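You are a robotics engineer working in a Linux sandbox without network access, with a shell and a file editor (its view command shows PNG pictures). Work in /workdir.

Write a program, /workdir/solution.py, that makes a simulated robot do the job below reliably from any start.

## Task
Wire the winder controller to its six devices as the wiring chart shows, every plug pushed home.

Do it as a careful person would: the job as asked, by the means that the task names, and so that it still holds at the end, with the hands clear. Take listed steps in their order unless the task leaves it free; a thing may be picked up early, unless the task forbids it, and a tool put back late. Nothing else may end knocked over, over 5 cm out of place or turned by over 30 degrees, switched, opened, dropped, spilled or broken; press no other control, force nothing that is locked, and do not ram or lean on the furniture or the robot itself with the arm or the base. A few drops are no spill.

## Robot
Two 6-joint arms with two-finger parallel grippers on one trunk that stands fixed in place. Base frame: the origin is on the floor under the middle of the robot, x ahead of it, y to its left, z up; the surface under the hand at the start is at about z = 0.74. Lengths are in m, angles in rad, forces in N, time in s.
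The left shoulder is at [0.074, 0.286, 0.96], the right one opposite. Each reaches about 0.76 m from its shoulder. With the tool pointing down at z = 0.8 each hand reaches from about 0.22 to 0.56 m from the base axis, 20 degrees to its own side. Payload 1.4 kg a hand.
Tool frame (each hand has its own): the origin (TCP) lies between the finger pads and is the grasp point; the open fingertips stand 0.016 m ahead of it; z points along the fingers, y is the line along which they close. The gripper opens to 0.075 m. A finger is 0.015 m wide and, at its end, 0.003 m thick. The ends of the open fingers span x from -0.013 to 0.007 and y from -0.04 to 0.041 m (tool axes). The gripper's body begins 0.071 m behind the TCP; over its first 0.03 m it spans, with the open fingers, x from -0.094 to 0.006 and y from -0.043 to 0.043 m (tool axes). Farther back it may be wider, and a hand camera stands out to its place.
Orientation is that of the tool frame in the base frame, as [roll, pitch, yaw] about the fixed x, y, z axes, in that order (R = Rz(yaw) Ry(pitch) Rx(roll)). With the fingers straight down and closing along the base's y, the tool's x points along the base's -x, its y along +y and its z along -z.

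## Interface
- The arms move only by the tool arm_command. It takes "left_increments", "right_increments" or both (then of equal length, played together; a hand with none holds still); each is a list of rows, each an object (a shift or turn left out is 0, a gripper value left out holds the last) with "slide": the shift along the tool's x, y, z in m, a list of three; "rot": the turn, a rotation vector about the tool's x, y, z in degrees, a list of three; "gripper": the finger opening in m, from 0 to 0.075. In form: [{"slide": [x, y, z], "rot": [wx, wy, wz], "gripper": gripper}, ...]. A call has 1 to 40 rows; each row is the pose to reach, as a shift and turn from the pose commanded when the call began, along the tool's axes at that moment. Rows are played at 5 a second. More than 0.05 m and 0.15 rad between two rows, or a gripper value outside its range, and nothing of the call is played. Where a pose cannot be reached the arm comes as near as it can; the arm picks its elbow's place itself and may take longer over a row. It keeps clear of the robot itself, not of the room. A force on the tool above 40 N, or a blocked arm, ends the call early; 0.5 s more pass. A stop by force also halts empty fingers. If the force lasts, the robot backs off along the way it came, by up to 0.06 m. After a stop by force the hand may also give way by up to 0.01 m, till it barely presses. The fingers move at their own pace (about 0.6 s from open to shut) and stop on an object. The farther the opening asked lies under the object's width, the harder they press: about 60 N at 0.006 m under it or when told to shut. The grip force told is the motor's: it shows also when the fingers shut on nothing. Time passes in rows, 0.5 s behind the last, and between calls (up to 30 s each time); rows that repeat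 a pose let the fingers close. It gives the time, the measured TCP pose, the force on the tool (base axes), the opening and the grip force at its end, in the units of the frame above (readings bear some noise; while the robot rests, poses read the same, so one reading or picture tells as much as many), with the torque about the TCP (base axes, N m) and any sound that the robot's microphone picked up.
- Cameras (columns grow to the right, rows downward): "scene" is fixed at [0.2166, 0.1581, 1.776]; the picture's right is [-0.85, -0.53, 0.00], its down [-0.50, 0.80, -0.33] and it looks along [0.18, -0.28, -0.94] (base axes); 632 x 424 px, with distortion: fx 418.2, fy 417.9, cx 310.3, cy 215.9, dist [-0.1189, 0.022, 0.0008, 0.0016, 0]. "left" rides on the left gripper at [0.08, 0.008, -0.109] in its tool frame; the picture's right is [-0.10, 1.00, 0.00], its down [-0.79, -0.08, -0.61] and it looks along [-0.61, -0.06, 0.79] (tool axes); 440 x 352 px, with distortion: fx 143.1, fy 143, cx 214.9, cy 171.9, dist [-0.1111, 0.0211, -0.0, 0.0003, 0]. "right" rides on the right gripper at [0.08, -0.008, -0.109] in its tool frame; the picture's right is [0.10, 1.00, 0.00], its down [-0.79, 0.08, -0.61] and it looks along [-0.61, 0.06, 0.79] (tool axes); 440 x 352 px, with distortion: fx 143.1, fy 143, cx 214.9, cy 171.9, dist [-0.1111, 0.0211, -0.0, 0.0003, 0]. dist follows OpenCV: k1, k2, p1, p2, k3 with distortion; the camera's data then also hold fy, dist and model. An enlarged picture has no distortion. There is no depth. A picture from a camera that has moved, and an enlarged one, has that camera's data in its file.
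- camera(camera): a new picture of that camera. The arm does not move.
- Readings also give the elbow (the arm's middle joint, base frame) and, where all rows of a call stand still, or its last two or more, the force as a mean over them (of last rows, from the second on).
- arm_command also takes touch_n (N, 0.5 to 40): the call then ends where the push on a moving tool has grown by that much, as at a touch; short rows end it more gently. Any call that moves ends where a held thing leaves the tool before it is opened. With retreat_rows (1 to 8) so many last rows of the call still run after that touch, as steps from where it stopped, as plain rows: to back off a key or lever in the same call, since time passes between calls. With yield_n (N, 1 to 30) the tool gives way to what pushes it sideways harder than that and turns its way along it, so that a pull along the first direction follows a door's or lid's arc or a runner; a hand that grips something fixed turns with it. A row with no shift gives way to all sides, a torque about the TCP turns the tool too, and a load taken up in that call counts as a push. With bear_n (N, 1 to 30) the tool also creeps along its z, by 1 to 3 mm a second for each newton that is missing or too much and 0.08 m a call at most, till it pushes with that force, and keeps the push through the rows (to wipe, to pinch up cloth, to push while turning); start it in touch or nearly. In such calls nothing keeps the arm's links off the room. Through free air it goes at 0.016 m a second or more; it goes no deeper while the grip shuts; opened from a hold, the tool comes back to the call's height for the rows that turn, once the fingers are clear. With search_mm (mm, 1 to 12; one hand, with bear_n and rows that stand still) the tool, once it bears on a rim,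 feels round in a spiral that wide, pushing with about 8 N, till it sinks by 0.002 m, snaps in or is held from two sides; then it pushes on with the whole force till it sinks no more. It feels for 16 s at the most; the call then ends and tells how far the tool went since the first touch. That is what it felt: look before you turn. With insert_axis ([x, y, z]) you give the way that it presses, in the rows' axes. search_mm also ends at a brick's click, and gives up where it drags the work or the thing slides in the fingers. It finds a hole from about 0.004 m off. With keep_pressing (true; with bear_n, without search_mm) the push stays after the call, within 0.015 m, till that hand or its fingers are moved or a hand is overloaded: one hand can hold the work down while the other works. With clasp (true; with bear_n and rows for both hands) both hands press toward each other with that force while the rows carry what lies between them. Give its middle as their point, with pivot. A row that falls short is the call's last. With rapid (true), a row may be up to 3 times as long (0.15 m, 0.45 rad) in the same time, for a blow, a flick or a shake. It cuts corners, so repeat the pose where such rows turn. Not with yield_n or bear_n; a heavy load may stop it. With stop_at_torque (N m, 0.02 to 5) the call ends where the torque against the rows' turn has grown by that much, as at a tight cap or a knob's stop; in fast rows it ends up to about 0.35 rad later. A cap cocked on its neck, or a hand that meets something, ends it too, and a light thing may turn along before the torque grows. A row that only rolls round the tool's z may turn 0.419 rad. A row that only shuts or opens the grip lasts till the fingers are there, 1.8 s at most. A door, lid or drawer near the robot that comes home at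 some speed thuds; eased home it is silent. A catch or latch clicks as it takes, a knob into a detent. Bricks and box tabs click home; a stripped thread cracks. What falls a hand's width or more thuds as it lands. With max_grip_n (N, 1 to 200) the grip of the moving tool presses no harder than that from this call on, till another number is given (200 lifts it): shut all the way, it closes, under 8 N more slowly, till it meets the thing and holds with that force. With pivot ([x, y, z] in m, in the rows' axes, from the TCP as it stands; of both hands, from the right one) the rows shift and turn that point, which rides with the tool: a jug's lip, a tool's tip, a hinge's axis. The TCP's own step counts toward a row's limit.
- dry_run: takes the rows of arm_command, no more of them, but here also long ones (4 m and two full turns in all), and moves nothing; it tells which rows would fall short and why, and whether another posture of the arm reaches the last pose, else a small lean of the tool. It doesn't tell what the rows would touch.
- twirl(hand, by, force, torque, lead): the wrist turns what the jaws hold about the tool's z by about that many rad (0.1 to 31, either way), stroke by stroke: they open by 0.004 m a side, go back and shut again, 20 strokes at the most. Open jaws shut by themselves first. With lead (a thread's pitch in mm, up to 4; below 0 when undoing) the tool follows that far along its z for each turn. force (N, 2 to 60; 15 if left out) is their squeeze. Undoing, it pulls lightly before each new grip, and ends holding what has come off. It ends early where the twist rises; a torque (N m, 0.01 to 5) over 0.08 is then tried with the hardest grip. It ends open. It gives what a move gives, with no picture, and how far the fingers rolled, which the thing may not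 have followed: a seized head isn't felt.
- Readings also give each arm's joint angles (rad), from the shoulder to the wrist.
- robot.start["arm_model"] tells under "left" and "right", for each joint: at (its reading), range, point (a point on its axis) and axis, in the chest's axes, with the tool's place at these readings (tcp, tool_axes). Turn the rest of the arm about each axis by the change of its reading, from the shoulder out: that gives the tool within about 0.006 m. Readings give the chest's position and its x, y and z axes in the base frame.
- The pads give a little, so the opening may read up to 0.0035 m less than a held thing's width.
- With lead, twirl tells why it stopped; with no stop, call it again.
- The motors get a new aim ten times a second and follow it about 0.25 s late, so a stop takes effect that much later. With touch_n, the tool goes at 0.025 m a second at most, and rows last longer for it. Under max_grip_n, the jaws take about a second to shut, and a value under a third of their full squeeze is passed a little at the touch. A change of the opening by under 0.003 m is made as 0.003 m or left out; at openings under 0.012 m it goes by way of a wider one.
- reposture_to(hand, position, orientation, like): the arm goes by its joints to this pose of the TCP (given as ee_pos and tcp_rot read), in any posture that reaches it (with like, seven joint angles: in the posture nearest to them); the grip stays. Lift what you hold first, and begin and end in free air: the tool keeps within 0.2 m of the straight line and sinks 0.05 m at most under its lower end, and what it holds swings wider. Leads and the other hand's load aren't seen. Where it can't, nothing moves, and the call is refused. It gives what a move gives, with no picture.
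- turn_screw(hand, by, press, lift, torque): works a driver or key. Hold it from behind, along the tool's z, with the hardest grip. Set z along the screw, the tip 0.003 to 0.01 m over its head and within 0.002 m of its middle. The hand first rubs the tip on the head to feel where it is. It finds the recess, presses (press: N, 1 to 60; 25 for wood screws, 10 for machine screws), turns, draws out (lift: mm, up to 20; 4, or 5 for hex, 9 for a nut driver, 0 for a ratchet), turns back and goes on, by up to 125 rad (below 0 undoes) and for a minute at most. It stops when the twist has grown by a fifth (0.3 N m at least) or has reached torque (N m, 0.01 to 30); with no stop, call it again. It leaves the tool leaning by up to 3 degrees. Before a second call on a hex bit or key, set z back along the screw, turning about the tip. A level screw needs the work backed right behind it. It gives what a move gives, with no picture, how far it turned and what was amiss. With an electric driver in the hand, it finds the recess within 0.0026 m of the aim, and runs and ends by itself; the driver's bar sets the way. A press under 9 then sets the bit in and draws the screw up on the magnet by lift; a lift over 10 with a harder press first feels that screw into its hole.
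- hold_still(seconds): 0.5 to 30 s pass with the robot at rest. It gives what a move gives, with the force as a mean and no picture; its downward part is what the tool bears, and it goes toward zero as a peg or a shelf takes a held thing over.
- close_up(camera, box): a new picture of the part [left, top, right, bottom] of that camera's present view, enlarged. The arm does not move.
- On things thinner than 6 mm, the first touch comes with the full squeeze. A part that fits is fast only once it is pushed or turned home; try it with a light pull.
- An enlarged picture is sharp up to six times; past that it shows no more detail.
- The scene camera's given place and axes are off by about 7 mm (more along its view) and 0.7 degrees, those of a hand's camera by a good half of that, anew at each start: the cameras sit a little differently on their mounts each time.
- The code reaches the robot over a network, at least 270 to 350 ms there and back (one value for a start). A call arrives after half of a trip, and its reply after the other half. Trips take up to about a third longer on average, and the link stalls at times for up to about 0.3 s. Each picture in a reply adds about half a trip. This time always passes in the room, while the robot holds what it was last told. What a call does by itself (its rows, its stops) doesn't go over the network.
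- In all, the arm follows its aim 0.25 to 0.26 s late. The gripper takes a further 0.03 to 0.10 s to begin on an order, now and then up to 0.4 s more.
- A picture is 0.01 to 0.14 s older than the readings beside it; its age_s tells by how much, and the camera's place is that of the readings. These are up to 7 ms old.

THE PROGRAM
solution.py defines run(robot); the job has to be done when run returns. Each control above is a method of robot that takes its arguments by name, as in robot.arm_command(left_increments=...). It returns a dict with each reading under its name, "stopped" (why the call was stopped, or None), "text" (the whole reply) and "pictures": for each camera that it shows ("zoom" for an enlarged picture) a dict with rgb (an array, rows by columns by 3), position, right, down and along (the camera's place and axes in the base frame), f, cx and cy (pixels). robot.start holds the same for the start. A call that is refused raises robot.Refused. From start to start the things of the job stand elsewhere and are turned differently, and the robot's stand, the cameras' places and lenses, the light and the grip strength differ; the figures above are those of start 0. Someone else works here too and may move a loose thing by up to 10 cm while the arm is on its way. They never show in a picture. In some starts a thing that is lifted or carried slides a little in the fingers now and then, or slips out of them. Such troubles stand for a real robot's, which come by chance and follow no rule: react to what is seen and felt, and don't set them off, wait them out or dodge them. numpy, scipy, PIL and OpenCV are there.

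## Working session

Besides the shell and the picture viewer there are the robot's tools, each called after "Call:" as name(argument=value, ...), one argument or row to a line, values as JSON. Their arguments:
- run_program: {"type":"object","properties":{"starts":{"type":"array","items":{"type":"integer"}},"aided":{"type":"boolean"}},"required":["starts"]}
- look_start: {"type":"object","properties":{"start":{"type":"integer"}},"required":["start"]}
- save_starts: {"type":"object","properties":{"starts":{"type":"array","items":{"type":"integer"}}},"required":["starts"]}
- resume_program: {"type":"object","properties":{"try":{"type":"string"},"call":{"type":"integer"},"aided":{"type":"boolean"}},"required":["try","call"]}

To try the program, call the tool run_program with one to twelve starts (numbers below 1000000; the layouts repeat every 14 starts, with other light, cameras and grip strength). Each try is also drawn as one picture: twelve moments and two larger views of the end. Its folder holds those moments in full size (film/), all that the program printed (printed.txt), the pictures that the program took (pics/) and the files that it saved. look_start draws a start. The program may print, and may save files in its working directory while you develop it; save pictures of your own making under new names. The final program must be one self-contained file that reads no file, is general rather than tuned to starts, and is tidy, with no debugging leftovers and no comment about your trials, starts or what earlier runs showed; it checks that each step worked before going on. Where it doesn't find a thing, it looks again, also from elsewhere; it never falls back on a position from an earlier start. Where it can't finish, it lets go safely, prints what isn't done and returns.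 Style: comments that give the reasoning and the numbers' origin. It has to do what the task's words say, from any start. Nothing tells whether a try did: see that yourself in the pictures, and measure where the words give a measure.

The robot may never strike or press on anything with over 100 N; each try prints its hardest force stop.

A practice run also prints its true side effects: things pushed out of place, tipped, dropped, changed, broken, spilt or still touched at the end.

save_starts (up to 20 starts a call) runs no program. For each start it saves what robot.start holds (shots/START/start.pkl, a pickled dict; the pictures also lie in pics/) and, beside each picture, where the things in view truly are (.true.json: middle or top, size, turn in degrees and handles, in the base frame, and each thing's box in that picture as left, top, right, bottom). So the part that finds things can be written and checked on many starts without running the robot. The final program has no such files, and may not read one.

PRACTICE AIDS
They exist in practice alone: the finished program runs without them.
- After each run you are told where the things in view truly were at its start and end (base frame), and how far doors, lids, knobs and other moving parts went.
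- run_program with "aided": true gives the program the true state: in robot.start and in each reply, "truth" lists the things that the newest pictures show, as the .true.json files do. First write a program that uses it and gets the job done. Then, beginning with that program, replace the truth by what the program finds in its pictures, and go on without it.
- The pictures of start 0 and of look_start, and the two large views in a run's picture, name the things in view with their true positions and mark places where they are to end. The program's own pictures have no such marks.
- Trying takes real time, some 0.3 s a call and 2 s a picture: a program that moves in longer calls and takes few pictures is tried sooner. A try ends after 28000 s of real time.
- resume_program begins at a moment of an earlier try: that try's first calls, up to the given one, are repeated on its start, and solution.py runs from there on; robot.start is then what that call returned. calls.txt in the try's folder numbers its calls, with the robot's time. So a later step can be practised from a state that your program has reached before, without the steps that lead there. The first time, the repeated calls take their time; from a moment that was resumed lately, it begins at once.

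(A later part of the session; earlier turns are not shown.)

```bash
cd /workdir; cut -c1-200 runs/020_start5/log.txt | grep -v "^    [a-z]* (\|^    [a-z]* None" | head -260
```

```text
survey: misfit 0.64 {'controller': [0.525, -0.059, -0.013, -0.005], 'right': [0.375, -0.401, -1.587, -0.001], 'left': [0.384, 0.284, 1.574, 0.002]}
checkpoint survey after call 28
Connection red right cost 2.6 [29.  0.  0.] False ('right', 2) [0.256 0.133] 88 spot [0.2618 0.0646 0.7483] t 26.3
  plug [249.1 144.5 748.1] moved [-6.9 11.6  0.6]
  down [ 0.3 -1.2 -0.1] short -0.8 width 15.1
  in hand [0.2 0.1 0.2] [ 0.  -0.4  0.2] 0.90 0.015
  socket [ 0.  -0.2 -1.2] 0.96 depth -8.0
  press 8: lag 0.030 tip [7.5 1.9 1.2] rot [ 0.7 -0.2  0.2] F [-10.7   3.1  -0.9] M [-0.01 -0.12 -0.02]  
  press 21: lag 0.079 tip [16.5  4.4  1.8] rot [ 0.7 -1.2 -0.3] F [-17.3  -2.   -1.8] M [0.27 0.43 0.11] snap 
checkpoint s0 after call 43
Connection red right cost -3.5 [35.  0.  0.] False ('controller', 5) [ 0.283 -0.016] 7 spot None t 98.9
  plug [281.1 -15.8 751. ] moved [-2.1 -0.1  2.4]
  down [ 22.5 -11.   56.6] short 50.3 width 25.0
TROUBLE the fingers were held up
checkpoint s1 after call 52
Connection white right cost 2.5 [35. -8.  0.] False ('right', 0) [0.414 0.222] 87 spot [0.3065 0.0441 0.7483] t 111.0
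  plug [413.9 220.8 749.1] moved [-0.4 -1.5  0.6]
  down [ -58.  -143.4  264.1] short 259.8 width 24.6
TROUBLE the fingers were held up
checkpoint s2 after call 61
Connection white right cost 5.1 [29.  0. 12.] False ('right', 0) [ 0.388 -0.25 ] -91 spot [0.3065 0.0441 0.7483] t 121.6
  plug [ 388.4 -248.7  747.5] moved [ 0.4  1.1 -0.6]
  down [-7.5 -9.7 -0.2] short 0.7 width 15.7
  in hand [-7.1  0.7 -4.1] [0.  7.7 0.8] 0.82 0.0157
  socket [ 0.   0.8 -0.6] 0.83 depth -6.3
  press 8: lag 0.043 tip [ 4.2 -4.3 -0.4] rot [-1.   0.4  0.9] F [-12.    3.6   0.8] M [ 0.   -0.17 -0.05]  
  in hand [-0.7  0.4  0.4] [-0.  -0.1  1.6] 0.67 0.0157
  socket [0.  0.4 0. ] 0.71 depth -5.6
  press 8: lag 0.042 tip [ 3.6 -0.8 -1. ] rot [-0.4 -0.3  0.8] F [-12.3   2.2  -1.3] M [ 0.03 -0.12 -0.03]  
  in hand [10.7 -0.1 -7.4] [ 0.1 10.6  1. ] 0.71 0.0157
  socket [ 0.  -1.2  0. ] 0.36 depth 5.4
TROUBLE the white plug cannot be pushed home as it is held
checkpoint s3 after call 79
Connection yellow left cost 5.6 [ 29.   0. -12.] False ('left', 2) [0.345 0.218] 89 spot [ 0.2597 -0.0953  0.7483] t 58.5
  plug [341.5 217.6 750. ] moved [-3.6 -0.1  2.3]
  down [-0.1  0.2 -0.4] short -1.8 width 15.2
  in hand [ 0.2 -0.2  0.1] [ 0.  -0.2  0.5] 0.99 0.015
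  socket [0.  3.2 0.2] 0.83 depth -8.7
  press 8: lag 0.053 tip [10.5 -0.5 -0.3] rot [-0.1 -0.6 -0.4] F [-9.2 -3.5 -1.6] M [-0.01 -0.1   0.  ]  
  press 21: lag 0.111 tip [21.2 -0.6  0.6] rot [-0.2 -1.2  0.8] F [-19.1  -1.7  -0.2] M [0.08 0.29 0.03] snap 
checkpoint s4 after call 94
Connection yellow left cost -4.1 [35.  0.  0.] False ('controller', 0) [ 0.281 -0.159] -118 spot None t 220.7
  plug [ 277.8 -153.9  746.4] moved [-3.1  4.9 -0. ]
  down [0.6 0.1 3.6] short 0.4 width 15.1
  in hand [ 0.7 -0.2 -4.6] [-0.  -0.9  0.2] 0.99 0.015
  socket [0.  3.2 0.6] 0.98 depth -6.2
  press 8: lag 0.048 tip [6.2 0.2 0.3] rot [ 0.1  0.4 -0.2] F [-13.1   0.5   0.8] M [-0.02 -0.08  0.04]  
  press 21: lag 0.141 tip [ 9.4  0.9 -0.9] rot [ 1.1  1.5 -0.2] F [-0.9  0.2 -2.2] M [ 0.1   0.14 -0.04]  stopped in row 12 (left hand): the arm was blocked; the comm
  press -4: lag 0.031 tip [ 5.5 -0.3 -1.5] rot [ 0.4 -0.   0.2] F [ 1.  -0.7  1.4] M [ 0.08 -0.2   0.04]  
  in hand [-2.8  0.2  2.8] [-0.  -3.9  0.4] 0.80 0.015
  socket [ 0.  -0.2  0.4] 0.99 depth 2.5
  press 8: lag 0.048 tip [5.9 0.4 3.7] rot [0.5 0.1 0.4] F [-16.    2.6   1.2] M [-0.04 -0.19  0.12]  
  press 21: lag 0.141 tip [5.9 1.1 3.5] rot [ 1.3  1.3 -0.1] F [-2.1  1.4 -1.6] M [0.11 0.08 0.  ]  stopped in row 12 (left hand): the arm was blocked; the comm
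  press -4: lag 0.031 tip [ 3.5 -0.4  2.5] rot [0.7 0.5 0.1] F [ 1.5 -1.8  2.5] M [ 0.14 -0.11  0.01]  
  in hand [-0.5  0.  -1. ] [ 0.  -0.3  0.1] 0.80 0.0148
  socket [-0.  -0.2 -1. ] 0.99 depth 2.5
TROUBLE the yellow plug cannot be pushed home as it is held
checkpoint s5 after call 115
Connection yellow left cost -2.0 [35.  0.  0.] False ('controller', 0) [ 0.286 -0.148] -101 spot None t 283.6
  plug [ 283.6 -143.1  747. ] moved [-2.7  5.1 -0.3]
  down [ 0.4 -1.3  3.6] short -0.5 width 15.0
  in hand [-3.6 -0.2 -3.8] [-0.  -0.1  0.3] 0.93 0.015
  socket [0.  3.2 0.8] 0.98 depth -13.5
  press 8: lag 0.048 tip [4.6 0.2 0.7] rot [ 0.4  0.7 -0. ] F [-12.5   0.9  -0.6] M [-0.03 -0.08  0.07]  
  in hand [ 0.  -0.  -0.1] [-0.   0.2  0. ] 0.97 0.015
  socket [ 0. -1.  0.] 0.98 depth -9.6
  press 8: lag 0.048 tip [4.6 1.1 0.7] rot [0.5 0.7 0. ] F [-13.2   1.8   1.7] M [-0.04 -0.15  0.06]  
  press 21: lag 0.140 tip [ 8.4  2.1 -0.6] rot [0.8 1.8 0. ] F [-2.8  0.8 -2.5] M [0.11 0.18 0.  ]  stopped in row 12 (left hand): the arm was blocked; the comm
  press -4: lag 0.031 tip [ 6.3  0.1 -1.3] rot [0.5 0.1 0.3] F [ 2.9 -1.   0.7] M [ 0.1  -0.12  0.04]  
  in hand [-0.4  0.1  1.4] [-0.  -3.7  0.4] 0.81 0.015
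  socket [-0.   0.6  0. ] 0.99 depth 5.5
  press 8: lag 0.048 tip [9.  0.9 2.8] rot [ 0.4 -0.6  0.5] F [-10.9   2.   -1.1] M [-0.02 -0.14  0.08]  
  press 21: lag 0.141 tip [9.2 1.8 0.8] rot [1.4 1.  0.1] F [-2.9  0.2 -2.4] M [ 0.16 -0.13  0.01]  stopped in row 12 (left hand): the arm was blocked; the comm
  press -4: lag 0.031 tip [7.  0.5 0.5] rot [ 0.2 -0.1  0.5] F [ 5.9 -3.8  2.5] M [ 0.13 -0.09  0.13]  
checkpoint s6 after call 137
Connection orange left cost 4.7 [29.  0.  0.] False ('left', 0) [ 0.296 -0.226] -89 spot [ 0.4242 -0.1375  0.7483] t 346.1
  plug [ 293.9 -221.4  744.4] moved [-2.2  4.5 -1.9]
  down [ 1.8 -3.7  0.6] short 0.7 width 15.1
  in hand [-4.5 -0.2 -0.7] [-0.  -0.7  0.3] 0.87 0.015
  socket [0.  3.4 0.6] 0.95 depth -12.3
  press 8: lag 0.042 tip [10.1 -0.6 -0.3] rot [ 0.1 -0.3 -0.6] F [-9.3 -2.5 -0.2] M [ 0.01 -0.01  0.05]  
  press 21: lag 0.085 tip [18.7 -1.5  0.4] rot [-0.2 -1.  -0.3] F [-19.2  -2.4  -0.5] M [0.08 0.35 0.27] snap 
checkpoint s7 after call 151
Connection red right cost -1.8 [35.  0.  0.] False ('controller', 5) [0.245 0.032] 59 spot None t 179.7
  plug [239.   41.9 747.4] moved [-6.   9.4  0. ]
  down [ 36.8 -37.4  50.7] short 44.4 width 25.0
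TROUBLE the fingers were held up
checkpoint s8 after call 161
Connection orange right cost -1.9 [35.  0.  0.] False ('controller', 1) [ 0.367 -0.082] 0 spot None t 405.2
  plug [364.9 -78.4 748.5] moved [-1.7  3.5  0.6]
  down [ 24.1 124.6 259.1] short 252.8 width 25.0
TROUBLE the fingers were held up
checkpoint s9 after call 170
Connection white right cost 6.8 [35.  0.  0.] False ('right', 0) [0.292 0.131] 107 spot [ 0.2607 -0.0153  0.7483] t 416.4
  plug [288.2 133.2 748.5] moved [-3.7  1.8 -0.6]
  down [-6.8 -5.  -1.2] short -5.5 width 15.2
  in hand [4.  0.  0.2] [ 0.  -0.  -0.2] 0.86 0.015
  socket [0.  0.6 0.2] 0.93 depth -4.2
  press 8: lag 0.040 tip [-0.1 -5.  -5.1] rot [-1.   1.8  0.8] F [-13.8   0.8  -0.5] M [ 0.03 -0.14 -0.06]  
  in hand [ 1.7 -0.  -0.5] [-0.  -0.6  0.1] 0.90 0.015
  socket [-0.  -0.6 -0.6] 0.92 depth -3.9
  press 8: lag 0.042 tip [ 1.1 -2.  -2.7] rot [-0.7  0.6  1.1] F [-12.6   2.2  -1.3] M [ 0.1  -0.16 -0.06]  
  in hand [ 0.7  0.1 -0.3] [ 0.  -0.1  0.2] 0.98 0.015
  socket [ 0.  -0.2  0. ] 0.97 depth -3.3
  press 8: lag 0.040 tip [5.2 1.5 1.3] rot [ 0.2 -0.6  1.1] F [-10.4   1.   -0.7] M [ 0.   -0.05 -0.04]  
  press 21: lag 0.101 tip [18.6  2.9  2.7] rot [ 1.  -1.5  0. ] F [-20.3  -0.   -2.3] M [ 0.25  0.24 -0.06] snap 
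checkpoint s10 after call 190
Connection white right cost 9.8 [35.  0.  0.] False ('controller', 3) [0.29  0.014] 80 spot None t 475.9
  plug [287.5  13.9 748.6] moved [-2.2  0.2 -0.4]
  down [ 0.4 -0.2 -1.8] short -1.8 width 15.0
  in hand [1.4 0.2 0.5] [-0.  -0.1  0.4] 0.97 0.015
  socket [0.  0.8 0. ] 0.98 depth -7.1
  press 8: lag 0.050 tip [ 5.3 -1.   1. ] rot [-0.6  0.7  0. ] F [-8.2  0.6  1.9] M [-0.02  0.03  0.01]  
  press 21: lag 0.133 tip [13.5 -4.2  2.9] rot [-0.1  0.7 -0.9] F [-20.5  -3.   -0.9] M [0.28 0.1  0.06]  
  press 26: lag 0.166 tip [11.9 -1.2  0.1] rot [ 0.8  1.2 -0. ] F [-1.3  0.1 -2.9] M [-0.09  0.02  0.  ] snap stopped in row 12 (right hand): the arm was blocked; the com
checkpoint s11 after call 204
Relaying orange left cost -1.7 [0. 0. 0.] False [ 0.245  -0.0505] False 0.126 landing [ 0.2897 -0.0957] [-0. -1.] t 392.6
  down [-0.7  2.3 -4.3] short -2.7 width 2.3
  lay: pose left out [ 0.239 -0.038  0.916] 0.19749019346126295
  lay: pose left out [ 0.29  -0.096  0.916] -0.11226069399201033
  lay: pose left out [ 0.29  -0.096  0.871] 0.10810360386124018
checkpoint s12 after call 214
Relaying orange left cost 0.4 [0. 0. 0.] False [0.286 0.013] False 0.14599999999999996 landing [ 0.275  -0.0755] [-0. -1.] t 536.7
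  down [-1.1  0.5 -2.2] short -0.2 width 2.5
  lay: pose left out [ 0.275 -0.076  0.936] -0.03215786679490473
  lay: pose left out [ 0.275 -0.076  0.891] 0.1569746229534006
checkpoint s13 after call 223
Connection orange left cost 2.1 [35.  0.  0.] False ('controller', 1) [ 0.37  -0.049] 30 spot None t 557.3
  plug [372. -41. 746.] moved [ 2.   8.  -1.6]
  down [ 1.6  1.1 -0.8] short 0.4 width 15.0
  in hand [-1.3 -0.2  0.2] [-0.  -0.8  0.4] 0.96 0.015
  socket [ 0.   3.4 -0.6] 0.98 depth -8.6
  press 8: lag 0.048 tip [5.3 0.3 0.5] rot [ 0.6  0.3 -0.2] F [-12.3   2.   -0.9] M [-0.04 -0.09  0.05]  
  press 21: lag 0.137 tip [11.5  1.3  0. ] rot [0.4 1.1 0.1] F [-1.9  1.6 -2.6] M [ 0.15  0.2  -0.05] snap stopped in row 14 (left hand): the arm was blocked; the comm
checkpoint s14 after call 236
Connection purple right cost 10.8 [35. -8.  0.] False ('left', 1) [ 0.499 -0.349] -84 spot [ 0.4389 -0.1577  0.7483] t 516.8
  plug [ 498.1 -349.1  748.4] moved [-1.1 -0.2 -0.2]
  down [ 1.4 -1.   0.8] short 3.1 width 15.0
  in hand [-1.9  0.1 -0.9] [ 0.  -0.6  0.3] 0.81 0.0148
  socket [0.  4.  2.4] 0.89 depth -11.7
  press 8: lag 0.069 tip [10.8  1.6  1.6] rot [ 0.3 -0.9  0.3] F [-12.6   4.3  -1.2] M [0.05 0.05 0.02]  
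  press 21: lag 0.164 tip [17.6  1.6  0.4] rot [ 0.1 -0.4  0.2] F [-6.6  1.8 -4. ] M [ 0.02  0.09 -0.02] snap stopped in row 12 (right hand): the arm was blocked; the com
checkpoint s15 after call 251
Connection purple right cost -3.2 [35.  8.  0.] False ('controller', 2) [ 0.444 -0.155] -39 spot None t 632.9
  plug [ 444.5 -152.8  748.7] moved [0.5 2.  1.2]
  down [ 0.2  0.4 -0.7] short -0.9 width 15.0
  in hand [1.  0.3 1. ] [-0.   0.8  0.4] 0.83 0.015
  socket [-0.   1.2  0.4] 0.98 depth -8.4
  press 8: lag 0.047 tip [ 5.  -1.3  2. ] rot [-1.   0.4  0. ] F [-12.2  -2.2  -0.6] M [-0.06  0.11 -0.05]  
  press 21: lag 0.128 tip [15.1 -5.4  3.8] rot [ 0.1  0.4 -1.2] F [-20.4  -3.   -2.2] M [0.33 0.14 0.07]  
  press 26: lag 0.160 tip [18.5 -6.4  4.1] rot [-0.   0.1 -1.5] F [-27.6  -6.6  -3. ] M [0.35 0.   0.21] snap 
checkpoint s16 after call 265
Connection blue right cost 10.0 [ 40. -22.   0.] False ('right', 1) [0.518 0.204] 82 spot [ 0.2757 -0.0155  0.7483] t 667.3
  plug [509.4 205.6 750. ] moved [-9.   1.3  3.7]
  down [0.8 1.3 6.5] short 5.5 width 24.6
TROUBLE the fingers were held up
checkpoint s17 after call 274
Connection red right cost 21.9 [35.  8.  0.] False ('controller', 5) [0.239 0.033] 51 spot None t 683.9
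  plug [236.5  33.7 747.7] moved [-2.5  0.5  0.1]
  down [24.8 -8.1 52.1] short 47.8 width 24.6
TROUBLE the fingers were held up
checkpoint s18 after call 283
Connection blue right cost 34.4 [ 40. -22.   0.] False ('right', 1) [0.517 0.204] 82 spot [ 0.2757 -0.0155  0.7483] t 696.0
  plug [513.1 204.4 747.7] moved [-3.9  0.8  1. ]
  down [-166.8 -106.7  281.7] short 280.7 width 25.0
TROUBLE the fingers were held up
checkpoint s19 after call 292
Relaying blue right cost 0.3 [10.  0.  0.] False [ 0.4501 -0.2088] False 0.406 landing [0.3386 0.2037] [0. 1.] t 706.0
  down [-6.8 -8.1 -1.9] short -1.4 width 6.5
TROUBLE the fingers shut on the wrong thing
checkpoint s20 after call 302
Relaying blue right cost 2.4 [0. 0. 0.] False [ 0.4484 -0.1842] False 0.4000000000000001 landing [0.2928 0.1442] [0. 1.] t 724.0
  down [-2.2 -0.7 -2. ] short -1.2 width 2.9
checkpoint s21 after call 312
Relaying blue left cost 3.5 [0. 0. 0.] False [ 0.3057 -0.0955] False 0.246 landing [ 0.3618 -0.3167] [ 0.5   -0.866] t 594.3
  down [ 1.5  4.5 -5.1] short -3.0 width 2.3
  lay: pose left out [ 0.309 -0.078  1.036] -0.5803768271469449
  lay: pose left out [ 0.362 -0.317  1.036] -2.7315417906629555
  lay: pose left out [ 0.362 -0.317  0.991] -2.5384730144867844
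  lay: pose left out [ 0.288 -0.189  0.838] -0.7054858758449105
checkpoint s22 after call 322
Connection blue right cost 21.3 [35.  0.  0.] False ('right', 1) [0.282 0.088] 79 spot [ 0.2757 -0.0155  0.7483] t 757.6
  plug [275.   97.9 750.2] moved [-6.6  9.9  1.3]
  down [-0.4 -0.4 -1.7] short 0.1 width 14.8
  in hand [-0.4  0.2  1.4] [ 0.  -0.2  0.6] 0.79 0.0147
  socket [ 0.   0.4 -0.6] 0.97 depth -8.8
  press 8: lag 0.034 tip [7.4 2.1 1.4] rot [ 0.5  0.1 -0. ] F [-8.9  3.5 -1. ] M [-0.01  0.04 -0.04]  
  press 21: lag 0.085 tip [17.1  2.7  2.1] rot [ 0.6 -1.  -0.5] F [-17.5  -3.6  -2. ] M [0.29 0.28 0.07] snap 
checkpoint s23 after call 337
seated 10 {('right', 2): 'red', ('left', 2): 'yellow', ('controller', 0): 'yellow', ('left', 0): 'orange', ('right', 0): 'white', ('controller', 3): 'white', ('controller', 1): 'orange', ('left', 1): 
```

View /workdir/runs/020_start5/film.png

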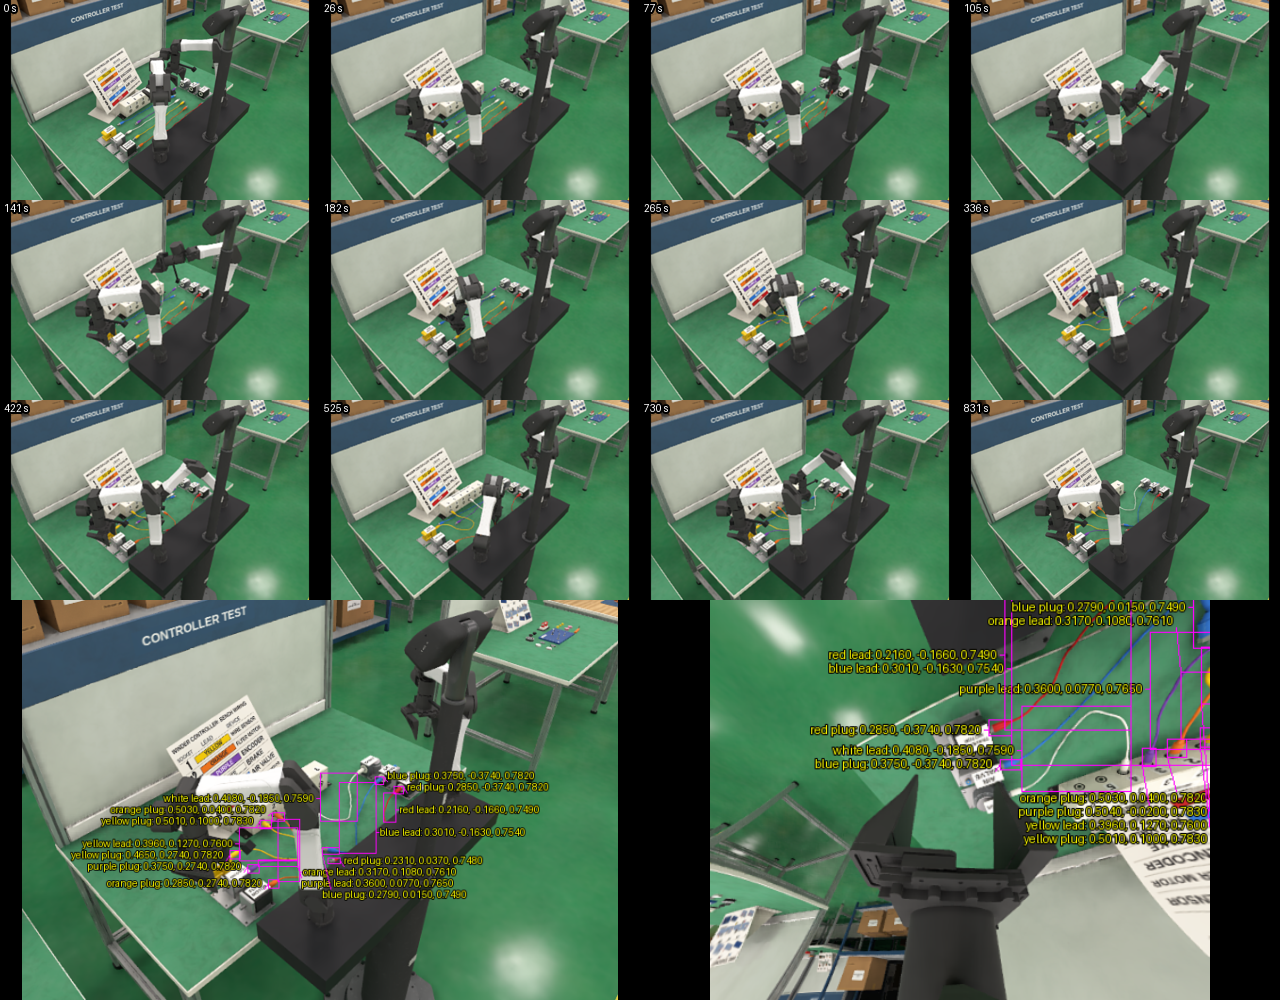

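```bash
cd /workdir && cut -c1-190 runs/020_start0/log.txt | grep -v "^    [a-z]* (\|^    [a-z]* None\|^checkpoint" | sed 's/stopped in row/STOP/; s/(right hand): the arm was//; s/(left hand): the arm was//' | head -260
```

```text
survey: misfit 0.58 {'controller': [0.568, -0.103, -0.008, -0.003], 'right': [0.42, -0.442, -1.586, -0.005], 'left': [0.425, 0.238, 1.574, -0.002]}
Connection red right cost 1.5 [35.  0.  0.] False ('right', 2) [0.312 0.105] 87 spot [0.3038 0.0395 0.7483] t 26.9
  plug [310.1 110.8 748.6] moved [-2.   5.8  0.4]
  down [ 0.8 -0.2  0.5] short -2.0 width 14.9
  in hand [1.2 0.1 0.4] [ 0.  -0.9  0.3] 0.88 0.0149
  socket [ 0.  -1.   0.6] 0.98 depth -6.4
  press 8: lag 0.034 tip [ 3.3 -1.4 -1.6] rot [-0.6  0.7  0.8] F [-11.7   2.6   0. ] M [-0.02 -0.17 -0.06]  
  in hand [ 0.4 -0.1 -0.2] [ 0.   0.  -0.1] 0.91 0.0149
  socket [-0.   0.4 -0.6] 0.94 depth -8.5
  press 8: lag 0.032 tip [ 9.8 -0.1  1.5] rot [-0.2 -0.9  0.3] F [-8.9  0.1 -0.6] M [-0.03  0.01 -0.01]  
  press 21: lag 0.085 tip [18.7  0.2  2.4] rot [-0.3 -1.3 -0.6] F [-16.5  -4.5  -1.4] M [0.23 0.32 0.1 ] snap 
Connection red right cost -2.1 [35.  0.  0.] False ('controller', 5) [0.289 0.019] 65 spot None t 111.0
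  plug [286.4  16.4 748.7] moved [-2.2 -2.5 -0.3]
  down [-0.2 -2.   0. ] short -1.7 width 14.9
  in hand [0.4 0.1 0.6] [ 0.  -1.   0.3] 0.86 0.0149
  socket [-0.  -0.8  2. ] 0.98 depth -7.8
  press 8: lag 0.060 tip [ 3.6 -0.4  2.2] rot [-0.2  0.5  0.1] F [-11.    0.5   2.4] M [ 0.02 -0.13 -0.01]  
  in hand [ 0.1  0.  -0. ] [-0.  -0.   0.2] 0.83 0.0149
  socket [0.  0.4 0.4] 0.98 depth -11.6
  press 8: lag 0.059 tip [ 3.6 -1.   2. ] rot [-0.2  1.   0.2] F [-9.   0.3 -0.7] M [ 0.04 -0.07  0.01]  
  in hand [-0.5 -0.   0.2] [-0.  -0.1 -0.1] 0.80 0.0149
  socket [ 0.   0.4 -0.2] 0.98 depth -11.2
  press 8: lag 0.059 tip [ 0.1  0.2 -1. ] rot [-0.4  2.2  0.2] F [-13.1  -0.1   1.4] M [ 0.   -0.03 -0.01]  
  in hand [ 0.5  0.  -0.1] [-0.  -0.3  0.1] 0.85 0.0149
  socket [0.  0.8 0. ] 0.98 depth -7.3
  press 8: lag 0.059 tip [ 3.7 -2.5  2.5] rot [-0.4  0.9 -0.3] F [-12.7  -0.8   0.2] M [ 0.03  0.06 -0.05]  
  press 21: lag 0.149 tip [ 6.3 -1.8  1.2] rot [-0.3  2.1 -0. ] F [ 1.5  0.3 -3.4] M [-0.04  0.21  0.01]  STOP 12  blocked; the com
  press -4: lag 0.024 tip [ 3.3 -0.9  0.1] rot [-0.1  0.7 -0.1] F [-4.  -1.3  3.3] M [ 0.07 -0.15 -0.02]  
TROUBLE the red plug did not go home
Connection red right cost -0.1 [35.  0.  0.] False ('controller', 5) [0.295 0.024] 68 spot None t 180.3
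  plug [292.8  21.4 748.5] moved [-2.3 -2.3  0.8]
  down [-0.7 -1.   0.5] short 0.7 width 14.9
  in hand [0.4 0.1 0.3] [ 0.  -0.9  0.2] 0.86 0.0149
  socket [ 0.  -0.6  2. ] 0.98 depth -7.3
  press 8: lag 0.060 tip [ 4.6 -0.7  1.9] rot [-0.3  1.3  0. ] F [-12.6  -0.2   2.2] M [ 0.02 -0.03 -0.03]  
  in hand [-0.6 -0.   0.2] [0.  0.1 0.1] 0.83 0.0149
  socket [0.  0.2 0.4] 0.98 depth -10.2
  press 8: lag 0.059 tip [ 3.3 -0.9  2. ] rot [-0.4  0.8 -0.2] F [-11.6  -1.1   1. ] M [ 0.01 -0.03 -0.02]  
  in hand [ 0.2  0.1 -0. ] [ 0.  -0.2  0.3] 0.84 0.0149
  socket [ 0.   0.2 -0.2] 0.98 depth -10.8
  press 8: lag 0.059 tip [ 4.1 -0.6  2.2] rot [-0.7  1.2  0. ] F [-11.8   0.    1.2] M [-0.02 -0.06 -0.05]  
  press 21: lag 0.149 tip [ 6.6 -0.5  1.1] rot [-0.2  1.7 -0.1] F [ 0.7 -0.2 -4.3] M [-0.08  0.15  0.02]  STOP 12  blocked; the com
  press -4: lag 0.024 tip [ 3.4 -0.  -0. ] rot [0.1 0.6 0.2] F [-4.  -0.3  3.4] M [ 0.08 -0.17  0.02]  
  in hand [-0.6 -0.3  1.6] [ 0.  -3.9 -0.7] 0.78 0.0149
  socket [ 0.  -0.2  0.8] 0.99 depth 2.3
  press 8: lag 0.059 tip [ 3.6 -2.   4.7] rot [-0.1  1.  -0.1] F [-12.    0.    0.7] M [-0.01 -0.02 -0.03]  
  press 21: lag 0.149 tip [ 9.4 -2.9  5.7] rot [ 0.3  0.9 -0.5] F [-22.7  -0.4  -1.9] M [ 0.18  0.01 -0.01]  
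  press 26: lag 0.184 tip [ 6.  -1.2  2.4] rot [-0.   2.3  0.1] F [-1.3  0.8 -3.3] M [-0.09  0.18 -0.02]  STOP 12  blocked; the com
  press -4: lag 0.024 tip [ 3.6 -0.2  1.4] rot [-0.   0.8  0.2] F [-3.5 -0.8  2.8] M [ 0.04 -0.18  0.01]  
TROUBLE the red plug did not go home
Connection white right cost 1.2 [35.  0.  0.] False ('right', 0) [0.404 0.201] 92 spot [ 0.3635 -0.001   0.7483] t 259.8
  plug [403.2 200.1 749.3] moved [-0.7 -0.5  0.8]
  down [ 2.  -2.3 -0. ] short -5.2 width 15.1
  in hand [ 1.3  0.1 -0.2] [0.  0.2 0.3] 0.97 0.0149
  socket [0.  0.  1.8] 0.94 depth -5.0
  press 8: lag 0.050 tip [ 4.6 -1.8  0.6] rot [-1.  -0.1  0.5] F [-10.4   2.8   0.8] M [-0.02 -0.16 -0.09]  
  in hand [ 0.1  0.  -0. ] [ 0.  -0.   0.1] 0.94 0.0149
  socket [ 0.   0.  -0.4] 0.93 depth -7.7
  press 8: lag 0.047 tip [8.  0.5 0.9] rot [-0.5 -0.7  0.4] F [-9.2  4.8  1.2] M [ 0.   -0.06  0.01]  
  press 21: lag 0.113 tip [21.6 -0.3  2. ] rot [ 0.3 -1.6 -0.8] F [-17.9  -5.4  -1.6] M [ 0.2   0.37 -0.01] snap 
Connection red right cost 0.5 [35.  0.  0.] False ('controller', 5) [0.305 0.024] 68 spot None t 311.5
  plug [302.6  21.2 749.2] moved [-2.6 -2.5  0.4]
  down [ 0.8 -0.2 -0. ] short -1.2 width 14.9
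  in hand [-0.2  0.1  0.4] [ 0.  -0.5  0.2] 0.83 0.0149
  socket [ 0.  -0.4  2. ] 0.98 depth -8.9
  press 8: lag 0.059 tip [ 3.9 -0.8  2.2] rot [-0.3  1.  -0.1] F [-14.3   0.3   3.1] M [ 0.04 -0.12 -0.07]  
  in hand [ 0.1  0.  -0.1] [0.  0.1 0.1] 0.94 0.0149
  socket [0.  0.  0.6] 0.98 depth -11.5
  press 8: lag 0.059 tip [ 3.9 -0.7  1.7] rot [-0.4  1.2  0.1] F [-11.5   0.7   2.8] M [ 0.02 -0.08 -0.01]  
  in hand [-0.2  0.   0.1] [-0.   0.1  0. ] 0.89 0.0149
  socket [0.  0.  0.2] 0.98 depth -8.7
  press 8: lag 0.059 tip [ 3.9 -0.7  1.6] rot [-0.5  1.3  0.1] F [-12.2   0.9   0.6] M [-0.06 -0.02 -0.02]  
  press 21: lag 0.149 tip [ 6.1 -0.7  0.2] rot [-0.3  2.4  0.3] F [-0.3  1.1 -4.2] M [-0.05  0.11 -0.06]  STOP 12  blocked; the com
  press -4: lag 0.024 tip [ 3.2  0.1 -0.7] rot [-0.1  0.5  0.1] F [-3.6  0.4  3.3] M [ 0.05 -0.11 -0.03]  
  in hand [-0.2 -0.1  1.5] [ 0.  -4.1 -0.4] 0.77 0.0149
  socket [0.  0.  0.2] 0.99 depth 2.4
  press 8: lag 0.059 tip [ 4.  -1.8  4.5] rot [-0.3  0.7 -0.1] F [-11.9  -0.2   1.2] M [ 0.04 -0.07  0.  ]  
  press 21: lag 0.149 tip [ 4.9 -1.3  2.4] rot [-0.3  2.2 -0.2] F [ 0.8  1.2 -4.6] M [-0.15  0.22  0.04]  STOP 12  blocked; the com
  press -4: lag 0.024 tip [ 3.  -0.3  1.1] rot [-0.   1.   0.3] F [-5.5 -0.2  3.3] M [ 0.04 -0.15 -0.04]  
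TROUBLE the right hand was stopped on its way: STOP 20 (right hand): the force on the tool passed its limit at 40 N (the readings are from after the stop); the commanded pose is no
Connection white right cost 0.6 [40. -8. 24.] False ('controller', 3) [0.439 0.036] 103 spot None t 388.5
  plug [438.6  34.5 749.9] moved [-0.7 -1.7  0.2]
  down [0.5 1.2 1.4] short 0.1 width 14.9
  in hand [-0.4 -0.1 -8.9] [-0.  18.9 -0.8] 0.90 0.0148
  socket [ 0.  -1.4  2.6] 0.71 depth -10.4
  press 8: lag 0.049 tip [ 4.6 -1.8 -1. ] rot [-0.8  0.9 -0.1] F [-13.7  -0.9   3.3] M [ 0.04 -0.18 -0.03]  
  in hand [ 1.4  0.2 -0.2] [-0.   0.9  0.4] 0.96 0.0148
  socket [ 0.  -5.8 -3.2] 0.39 depth -8.5
  press 8: lag 0.048 tip [ 6.2  0.3 -0.4] rot [-0.7  0.5  0. ] F [-15.3  -2.5   2.9] M [ 0.01 -0.21 -0.07]  
  press 21: lag 0.119 tip [ 9.4 -3.  -1.4] rot [-0.9  1.4 -0.3] F [-23.9  -2.4   3.1] M [ 0.13 -0.08  0.06]  
  press 26: lag 0.147 tip [10.1 -3.7 -2.1] rot [-0.9  1.8 -0.2] F [-25.5  -1.1   4.2] M [0.05 0.07 0.07]  
  press 31: lag 0.174 tip [ -1.5  -1.4 -16.7] rot [-1.3  5.4  1.2] F [-2.3  0.3 -0.7] M [0.05 0.06 0.01]  STOP 12  blocked; the com
  press -4: lag 0.022 tip [ 4.  -1.8 -7. ] rot [-0.8  0.3  0.1] F [-3.2 -1.9  1.2] M [ 0.04 -0.01  0.05]  
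  in hand [1.9 0.1 0.9] [ 0.1 -6.5 -0.6] 0.80 0.0148
  socket [0.  0.2 1.4] 0.78 depth 2.9
  press 8: lag 0.052 tip [ 8.5 -1.9  5.5] rot [-0.3 -0.8 -0.4] F [-12.9  -0.4   1.3] M [ 0.05 -0.14 -0.02]  
  press 21: lag 0.129 tip [11.2 -4.9  6.6] rot [-0.7  0.1 -0.6] F [-20.5  -1.7   2.5] M [0.09 0.27 0.14]  
  press 26: lag 0.159 tip [12.4 -5.2  6.9] rot [-0.5  0.2 -0.3] F [-27.   -2.2   1. ] M [ 0.2  -0.01  0.08]  
  press 31: lag 0.189 tip [-3.4 -4.3 -8.7] rot [-1.2  4.6  0.9] F [-1.8  0.5  1. ] M [ 0.03 -0.03 -0.03]  STOP 12  blocked; the com
  press -4: lag 0.023 tip [ 5.5 -0.8 -6.2] rot [-1.   0.2  0. ] F [-1.8 -2.2  0.9] M [ 0.07 -0.03  0.01]  
  in hand [-2.8 -0.5 -2.4] [0.  6.5 0.1] 0.78 0.0148
  socket [ 0.   0.2 -0.8] 0.76 depth 2.2
  press 8: lag 0.048 tip [ 7.9 -1.9  1. ] rot [-0.9 -0.5 -0.5] F [-16.4  -2.4   4. ] M [ 0.01 -0.28 -0.06]  
  press 21: lag 0.120 tip [11.2 -5.2  1.1] rot [-1.7  0.4 -0.5] F [-25.   -2.3   3. ] M [ 0.1  -0.14  0.04]  
  press 26: lag 0.148 tip [12.6 -5.   0.8] rot [-0.8  0.6 -0.4] F [-27.1  -3.1   0.8] M [ 0.14 -0.12  0.18]  
  press 31: lag 0.175 tip [  2.3  -3.  -12.4] rot [-1.5  3.8  1.1] F [-1.9 -0.6 -0.4] M [0.06 0.08 0.02]  STOP 12  blocked; the com
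  press -4: lag 0.022 tip [ 1.9 -1.7 -8.8] rot [-0.9  1.   0.1] F [-1.2 -1.1  1.1] M [ 0.04 -0.01  0.01]  
TROUBLE the white plug did not go home
Connection white right cost -1.9 [35.  0.  0.] False ('controller', 3) [0.466 0.039] 92 spot None t 498.6
  plug [463.4  38.  749.8] moved [-2.5 -1.3  2.1]
  down [3.6 2.1 2.7] short 0.5 width 14.9
  in hand [-0.1  0.  -0.5] [-0.  -1.7 -0.5] 0.46 0.0149
  socket [-0.  -1.2  2.2] 0.98 depth -8.3
  press 8: lag 0.056 tip [11.2 -1.3  4.3] rot [-0.7 -0.8 -0.3] F [-12.3  -2.8  -0.9] M [-0.04 -0.01 -0.02]  
  press 21: lag 0.143 tip [19.9 -4.3  6.5] rot [ 0.2 -1.4 -1. ] F [-19.7  -3.2  -1.7] M [0.21 0.01 0.03] snap 
Connection red right cost 3.1 [35.  0.  0.] False ('controller', 5) [0.313 0.025] 68 spot None t 533.3
  plug [310.   22.8 748.8] moved [-3.  -2.6  0.1]
  down [ 0.1 -0.3  0.4] short -1.0 width 14.9
  in hand [-0.6  0.1  0.2] [-0.  -0.7  0.3] 0.87 0.0149
  socket [ 0.  -0.6  2.2] 0.98 depth -8.7
  press 8: lag 0.060 tip [ 5.  -0.4  1.5] rot [-0.2  0.8  0. ] F [-12.7   0.6   1.9] M [-0.03 -0.06 -0.06]  
  in hand [-0.9  0.   0.3] [0.  0.2 0. ] 0.88 0.0149
  socket [0.  0.6 0.4] 0.98 depth -10.0
  press 8: lag 0.059 tip [ 3.9 -1.3  1.7] rot [-0.3  1.4  0.3] F [-11.6   1.1   0.3] M [ 0.    0.   -0.06]  
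  in hand [-0.1  0.  -0. ] [-0.   0.1  0.2] 0.86 0.0149
  socket [-0.  -0.2 -0.4] 0.98 depth -9.7
  press 8: lag 0.059 tip [ 4.  -0.4  1.8] rot [-0.4  1.1  0.3] F [-12.4  -0.2   1.9] M [-0.02 -0.07 -0.01]  
  press 21: lag 0.149 tip [ 6.4 -1.   0.9] rot [-0.1  2.  -0.1] F [ 0.1 -0.1 -3.6] M [-0.12  0.14 -0.01]  STOP 12  blocked; the com
  press -4: lag 0.024 tip [ 3.6  0.2 -0.4] rot [-0.   0.8  0.1] F [-4.1 -1.1  3.5] M [ 0.08 -0.14 -0.05]  
  in hand [-0.4 -0.2  1.6] [ 0.  -4.2 -0.6] 0.79 0.0149
  socket [0.  0.2 0.4] 0.99 depth 2.6
  press 8: lag 0.059 tip [ 5.5 -2.1  5. ] rot [-0.2  0.6 -0. ] F [-11.4  -1.1  -0.5] M [ 0.01  0.02 -0.06]  
  press 21: lag 0.149 tip [ 4.8 -1.4  2.7] rot [-0.3  2.1 -0.1] F [ 0.3  1.6 -5.1] M [-0.13  0.17 -0.04]  STOP 12  blocked; the com
  press -4: lag 0.024 tip [ 3.3 -0.2  1.9] rot [-0.2  0.5 -0. ] F [-4.3 -1.4  3.2] M [ 0.04 -0.15 -0.02]  
TROUBLE the red plug did not go home
Connection blue right cost 4.4 [35.  8. 12.] False ('right', 1) [ 0.515 -0.285] -96 spot [ 0.3634 -0.021   0.7483] t 611.1
  plug [ 512.8 -288.2  750.2] moved [-2.4 -2.9  2.9]
  down [ 1.8  0.8 -0.8] short -0.8 width 14.8
  in hand [0.7 0.1 1.5] [-0.  -1.5  0.3] 0.90 0.0148
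  socket [ 0.  -0.6  0.6] 0.97 depth -8.1
  press 8: lag 0.040 tip [ 4.2 -1.4 -3.7] rot [-0.5  0.2  0.5] F [-9.1  2.8 -1.5] M [-0.03 -0.09 -0.08]  
  in hand [ 0.2 -0.  -0.1] [-0.   0.1 -0.1] 0.94 0.0148
  socket [0.  0.2 0. ] 0.94 depth -9.2
  press 8: lag 0.040 tip [11.   0.   1.1] rot [-0.2 -1.3  0.3] F [-8.7  2.2  0.4] M [-0.02 -0.1   0.  ]  
  press 21: lag 0.098 tip [20.8 -0.2  2.5] rot [ 0.6 -1.9 -0.8] F [-17.4  -3.1  -3.6] M [0.22 0.37 0.02] snap 
Connection red right cost 4.5 [35.  0.  0.] False ('controller', 5) [0.319 0.024] 67 spot None t 664.6
  plug [316.7  22.8 749.1] moved [-2.6 -1.6  0.9]
  down [ 0.  -1.7  0.2] short -1.4 width 14.9
  in hand [0.8 0.1 0.2] [ 0.  -0.4  0.4] 0.91 0.0149
  socket [-0.  -0.8  2. ] 0.98 depth -8.6
  press 8: lag 0.060 tip [ 5.1 -0.4  1.9] rot [-0.1  1.   0.1] F [-11.3  -0.2   0.3] M [-0.    0.01 -0.04]  
  press 21: lag 0.149 tip [ 7.6 -0.8  0.7] rot [-0.2  2.3  0.1] F [ 1.2  0.2 -3.5] M [-0.05  0.19 -0.04]  STOP 12  blocked; the com
  press -4: lag 0.024 tip [ 4.5  0.5 -0.4] rot [0.2 0.6 0.5] F [-2.5 -0.5  2.8] M [ 0.12 -0.12 -0.02]  
  in hand [ 0.6 -0.1  1.3] [ 0.  -4.6 -0.4] 0.74 0.0149
  socket [0.  0.4 0.8] 0.99 depth 4.4
  press 8: lag 0.059 tip [ 5.9 -0.9  4.4] rot [-0.5  0.5 -0. ] F [-10.4  -0.1   0.9] M [ 0.05 -0.07 -0.01]  
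  press 21: lag 0.149 tip [11.5 -2.8  5.6] rot [-0.1  0.7 -0.3] F [-25.   -0.4  -0.8] M [ 0.14  0.06 -0.03]  
  press 26: lag 0.184 tip [ 7.3 -0.7  2.3] rot [0.1 2.  0.1] F [-0.5  0.4 -5. ] M [-0.17  0.18 -0.04]  STOP 12  blocked; the com
  press -4: lag 0.024 tip [5.4 0.1 1.4] rot [0.1 0.2 0.2] F [-2.6 -0.7  2.6] M [ 0.05 -0.19 -0.01]  
  in hand [ 8.7  0.6 -4.5] [-0.  -4.5  0.2] 0.76 0.0148
  socket [ 0.   0.  -0.4] 0.99 depth 13.9
  press 8: lag 0.060 tip [11.  -1.3  7.2] rot [-0.2 -0.7 -0.2] F [-10.5   1.    0.3] M [-0.01 -0.04  0.01]  
  press 21: lag 0.151 tip [13.7 -3.3 10. ] rot [-0.3  0.1 -0.3] F [-22.6  -1.6  -2.1] M [0.12 0.12 0.06]  
  press 26: lag 0.186 tip [-1.5 -1.8  2.8] rot [-0.5  3.8  0. ] F [-2.3 -0.  -0.9] M [0.01 0.07 0.01]  STOP 12  blocked; the com
  press -4: lag 0.024 tip [ -2.5  -2.2 -13.2] rot [-0.7  2.3  0.2] F [-6.6 -1.7  1.5] M [ 0.07 -0.07 -0.02]  
  in hand [-1.  -0.2  0.3] [ 0.   1.1 -0.8] 0.81 0.0148
  socket [ 0.   0.  -0.2] 0.99 depth 5.5
  press 8: lag 0.060 tip [13.2 -1.6  2. ] rot [ 0.1 -1.4 -0.2] F [-9.8 -1.7 -4.6] M [0.1  0.2  0.06]  
  press 21: lag 0.151 tip [14.2 -0.6 -0.3] rot [-0.2  0.1  0.3] F [-0.   1.  -3.4] M [-0.05  0.18 -0.01]  STOP 12  blocked; the com
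  press -4: lag 0.024 tip [-4.1 -0.5 -6.7] rot [-0.3  2.7  0.5] F [-0.4  0.3  1.8] M [ 0.   -0.08 -0.05]  
TROUBLE the red plug did not go home
Connection blue right cost 5.7 [35. 22.  0.] False ('controller', 4) [ 0.45 -0.16] -27 spot None t 762.7
  plug [ 446.3 -163.6  752.3] moved [-3.5 -3.2  4.6]
  down [-1.  -0.1 -2.7] short -1.4 width 14.9
  in hand [-0.1  0.1  3.9] [-0.   0.4  0.4] 0.95 0.0149
  socket [ 0.  -0.8  1.8] 0.98 depth -8.9
  press 8: lag 0.058 tip [ 7.3 -1.   2.5] rot [-0.3  0.3  0. ] F [-9.6 -0.2  0.3] M [0.02 0.   0.  ]  
  press 21: lag 0.147 tip [11.1 -0.9  1.2] rot [ 0.   1.1 -0.1] F [ 0.3 -0.1 -3. ] M [-0.03  0.14 -0.03] snap STOP 12  blocked; the com
Connection red right cost 5.6 [35.  0.  0.] False ('controller', 5) [0.338 0.028] 69 spot None t 793.9
  plug [335.7  25.9 752.4] moved [-2.7 -1.8  3.3]
  down [ 1.3  0.5 -1.6] short -0.3 width 14.9
  in hand [-1.2  0.2  2.4] [ 0.  -0.8  0.3] 0.89 0.0148
  socket [ 0.  -0.6  1.8] 0.98 depth -7.2
  press 8: lag 0.059 tip [ 5.4 -0.2  2. ] rot [-0.4  0.7 -0.2] F [-10.7  -1.1   0.8] M [ 0.08 -0.07 -0.06]  
  press 21: lag 0.149 tip [ 8.5 -0.6  1.2] rot [-0.4  1.8 -0.3] F [ 0.4  0.5 -3.4] M [-0.04  0.23  0.  ]  STOP 12  blocked; the com
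  press -4: lag 0.024 tip [5.2 0.5 0.1] rot [0.1 0.3 0.3] F [-3.  -0.7  2.9] M [ 0.08 -0.14 -0.01]  
  in hand [-1.7 -0.2  1.8] [ 0.  -3.4 -0.3] 0.75 0.0148
  socket [-0.   0.4  1. ] 0.99 depth 3.1
  press 8: lag 0.059 tip [ 4.3 -1.1  4.3] rot [-0.4  0.9  0. ] F [-11.7  -0.3   1. ] M [ 0.   -0.04 -0.03]  
  press 21: lag 0.148 tip [ 5.4 -1.4  3.2] rot [-0.1  2.   0.1] F [ 0.4  1.  -4.5] M [-0.09  0.17  0.  ]  STOP 12  blocked; the com
  press -4: lag 0.024 tip [ 3.8 -0.6  2.3] rot [0.2 0.4 0.1] F [-3.8 -0.1  2.7] M [ 0.08 -0.16 -0.01]  
  in hand [ 7.2  0.5 -3.8] [ 0.  -3.9 -0.3] 0.81 0.0148
  socket [ 0.  -0.2 -0.4] 0.99 depth 10.6
  press 8: lag 0.059 tip [11.2 -0.6  2.9] rot [-0.1 -0.3  0. ] F [-4.1  1.2 -2.2] M [-0.03  0.12 -0.08]  
  press 21: lag 0.149 tip [11.9  0.8  1.5] rot [ 1.6  0.8 -0.1] F [-1.6 -1.  -2.6] M [ 0.09 -0.35 -0.06]  STOP 12  blocked; the com
  press -4: lag 0.024 tip [10.3  0.6  1. ] rot [ 0.  -0.7  0.2] F [-1.  -0.   0.1] M [ 0.07 -0.11 -0.02]  
Connection orange right cost 5.5 [35.  0.  0.] False ('left', 0) [0.319 0.212] 93 spot [ 0.3023 -0.1605  0.7483] t 862.7
  plug [316.6 210.9 748.7] moved [-2.3 -1.5 -0.3]
  down [ 1.5  0.2 -0.3] short -0.7 width 15.1
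  in hand [-0.1  0.1 -0.1] [ 0.  -0.   0.4] 0.97 0.0149
  socket [0.  0.8 0.6] 0.93 depth -10.1
  press 8: lag 0.056 tip [9.6 0.8 1.2] rot [ 0.2 -0.2  0.3] F [-12.5   2.8  -0.8] M [-0.03 -0.08  0.02]  
  press 21: lag 0.145 tip [15.1  0.9  0.6] rot [ 0.3 -0.  -0.1] F [ 4.2 -1.8 -1.5] M [-0.03  0.17 -0.06] snap STOP 13  blocked; the com
Connection orange right cost -1.5 [35.  0.  0.] False ('controller', 1) [ 0.319 -0.102] -6 spot None t 904.6
  plug [ 317.4 -103.1  749.1] moved [-1.9 -1.3  0.1]
  down [13.6 -2.9 41.4] short 35.1 width 24.8
TROUBLE the fingers were held up
Connection purple right cost 10.9 [35.  0.  0.] False ('left', 1) [ 0.505 -0.003] 73 spot [ 0.3023 -0.1605  0.7483] t 918.6
  plug [504.3  -4.8 751.1] moved [-0.7 -1.5  1.5]
  down [ 5.5  3.2 22.3] short 16.0 width 24.5
TROUBLE the fingers were held up
Connection yellow right cost 10.7 [35.  0.  0.] False ('controller', 0) [0.398 0.055] 98 spot [ 0.3023 -0.1605  0.7483] t 934.7
  plug [395.4  53.7 749.4] moved [-2.4 -1.2  1.4]
  down [ 0.4 -0.2  0.1] short 0.5 width 14.9
  in hand [-1.4  0.1 -0.2] [-0.   0.1  0.1] 0.98 0.0149
  socket [ 0.  -0.8  2.6] 0.98 depth -10.2
  press 8: lag 0.051 tip [10.  -2.1  1.5] rot [-0.5 -0.3 -0.3] F [-9.  -1.6 -1. ] M [-0.05  0.02  0.  ]  
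  press 21: lag 0.132 tip [20.8 -7.1  3. ] rot [ 0.1 -0.4 -1.2] F [-25.3  -7.9  -2.7] M [0.31 0.09 0.18] snap 
Connection yellow left cost 2.1 [29.  0.  0.] False ('left', 2) [ 0.34  -0.176] -73 spot None t 60.1
  plug [ 338.9 -178.2  750.1] moved [-1.4 -1.7  0.1]
  down [ 3.2  1.8 -3.3] short -0.4 width 14.9
  in hand [ 1.4 -0.6  2. ] [ 0.   4.7 -0.8] 0.85 0.0149
  socket [0.  1.4 2.8] 0.72 depth -5.4
TROUBLE the yellow plug cannot be pushed home as it is held
Relaying yellow left cost -1.0 [0. 0. 0.] False [ 0.313  -0.0215] False 0.16599999999999998 landing [ 0.3023 -0.1605] [-0.5   -0.866] t 1008.1
  down [-1.1  1.1 -0.7] short 0.6 width 2.3
  lay: pose left out [ 0.307 -0.007  0.956] 0.08923391193387364
  lay: pose left out [ 0.302 -0.161  0.956] -0.7042223892162487
  lay: pose left out [ 0.302 -0.161  0.911] -0.5631999051487362
Relaying yellow left cost 0.6 [0. 0. 0.] False [ 0.3124 -0.0399] False 0.126 landing [ 0.3023 -0.1605] [-0.5   -0.866] t 1030.1
  down [ 0.2  0.3 -0.7] short 1.5 width 2.9
  lay: pose left out [ 0.302 -0.161  0.916] -0.5773672998541384
  lay: pose left out [ 0.302 -0.161  0.871] -0.4633766790437679
Connection orange left cost -0.1 [35.  0.  0.] False ('controller', 1) [ 0.31  -0.125] -23 spot None t 1051.5
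  plug [ 311.3 -120.4  748.2] moved [1.4 4.6 1. ]
  down [ 2.7  1.4 54. ] short 47.7 width 24.7
TROUBLE the fingers were held up
Relaying yellow left cost 2.5 [10.  0.  0.] False [ 0.3426 -0.115 ] False 0.10599999999999998 landing [ 0.3779 -0.0811] [-0.5   -0.866] t 1064.0
  down [ 9.  -3.6  6.2] short 1.6 width 0.0
TROUBLE the fingers shut on the wrong thing
Relaying yellow left cost 4.7 [0. 0. 0.] False [ 0.3429 -0.0957] False 0.126 landing [ 0.3779 -0.0811] [-0.5   -0.866] t 1082.6
  down [ 0.9  1.4 -1.8] short 1.0 width 2.5
  lay: pose left out [ 0.342 -0.081  0.916] -0.3268066434599841
  lay: pose left out [ 0.378 -0.081  0.916] -0.3388736556133969
  lay: pose left out [ 0.378 -0.081  0.871] -0.025579906364004867
Connection yellow left cost 10.5 [22.  0. 24.] False ('left', 2) [ 0.404 -0.07 ] -172 spot None t 1104.5
  plug [403.9 -67.  750.9] moved [-0.5  2.6  1.3]
  down [ 0.4 -0.1 -0.8] short -1.0 width 15.1
  in hand [-3.8 -0.1  0.8] [0.  1.1 0. ] 0.88 0.0148
  socket [0.  1.2 2.8] 0.81 depth -11.7
  press 8: lag 0.053 tip [12.5 -0.3 -0.7] rot [-0.4 -1.3  0. ] F [-10.1  -6.   -0.7] M [-0.02 -0.05  0.03]  
  press 21: lag 0.119 tip [24.5 -1.4 -0.2] rot [-0.2 -1.7  0.9] F [-17.9  -4.4  -0.9] M [-0.01  0.33  0.03] snap 
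Connection purple right cost 15.9 [35. -8.  0.] False ('left', 1) [ 0.572 -0.453] -74 spot [ 0.3021 -0.1805  0.7483] t 977.5
  plug [ 570.8 -456.5  750.8] moved [-1.2 -3.6  4. ]
  down [ 3.3 -1.3 13. ] short 8.7 width 24.7
TROUBLE the fingers were held up
seated 9 {('right', 2): 'red', ('right', 0): 'white', ('controller', 3): 'white', ('right', 1): 'blue', ('controller', 4): 'blue', ('controller', 5): 'red', ('left', 0): 'orange', ('controll
```

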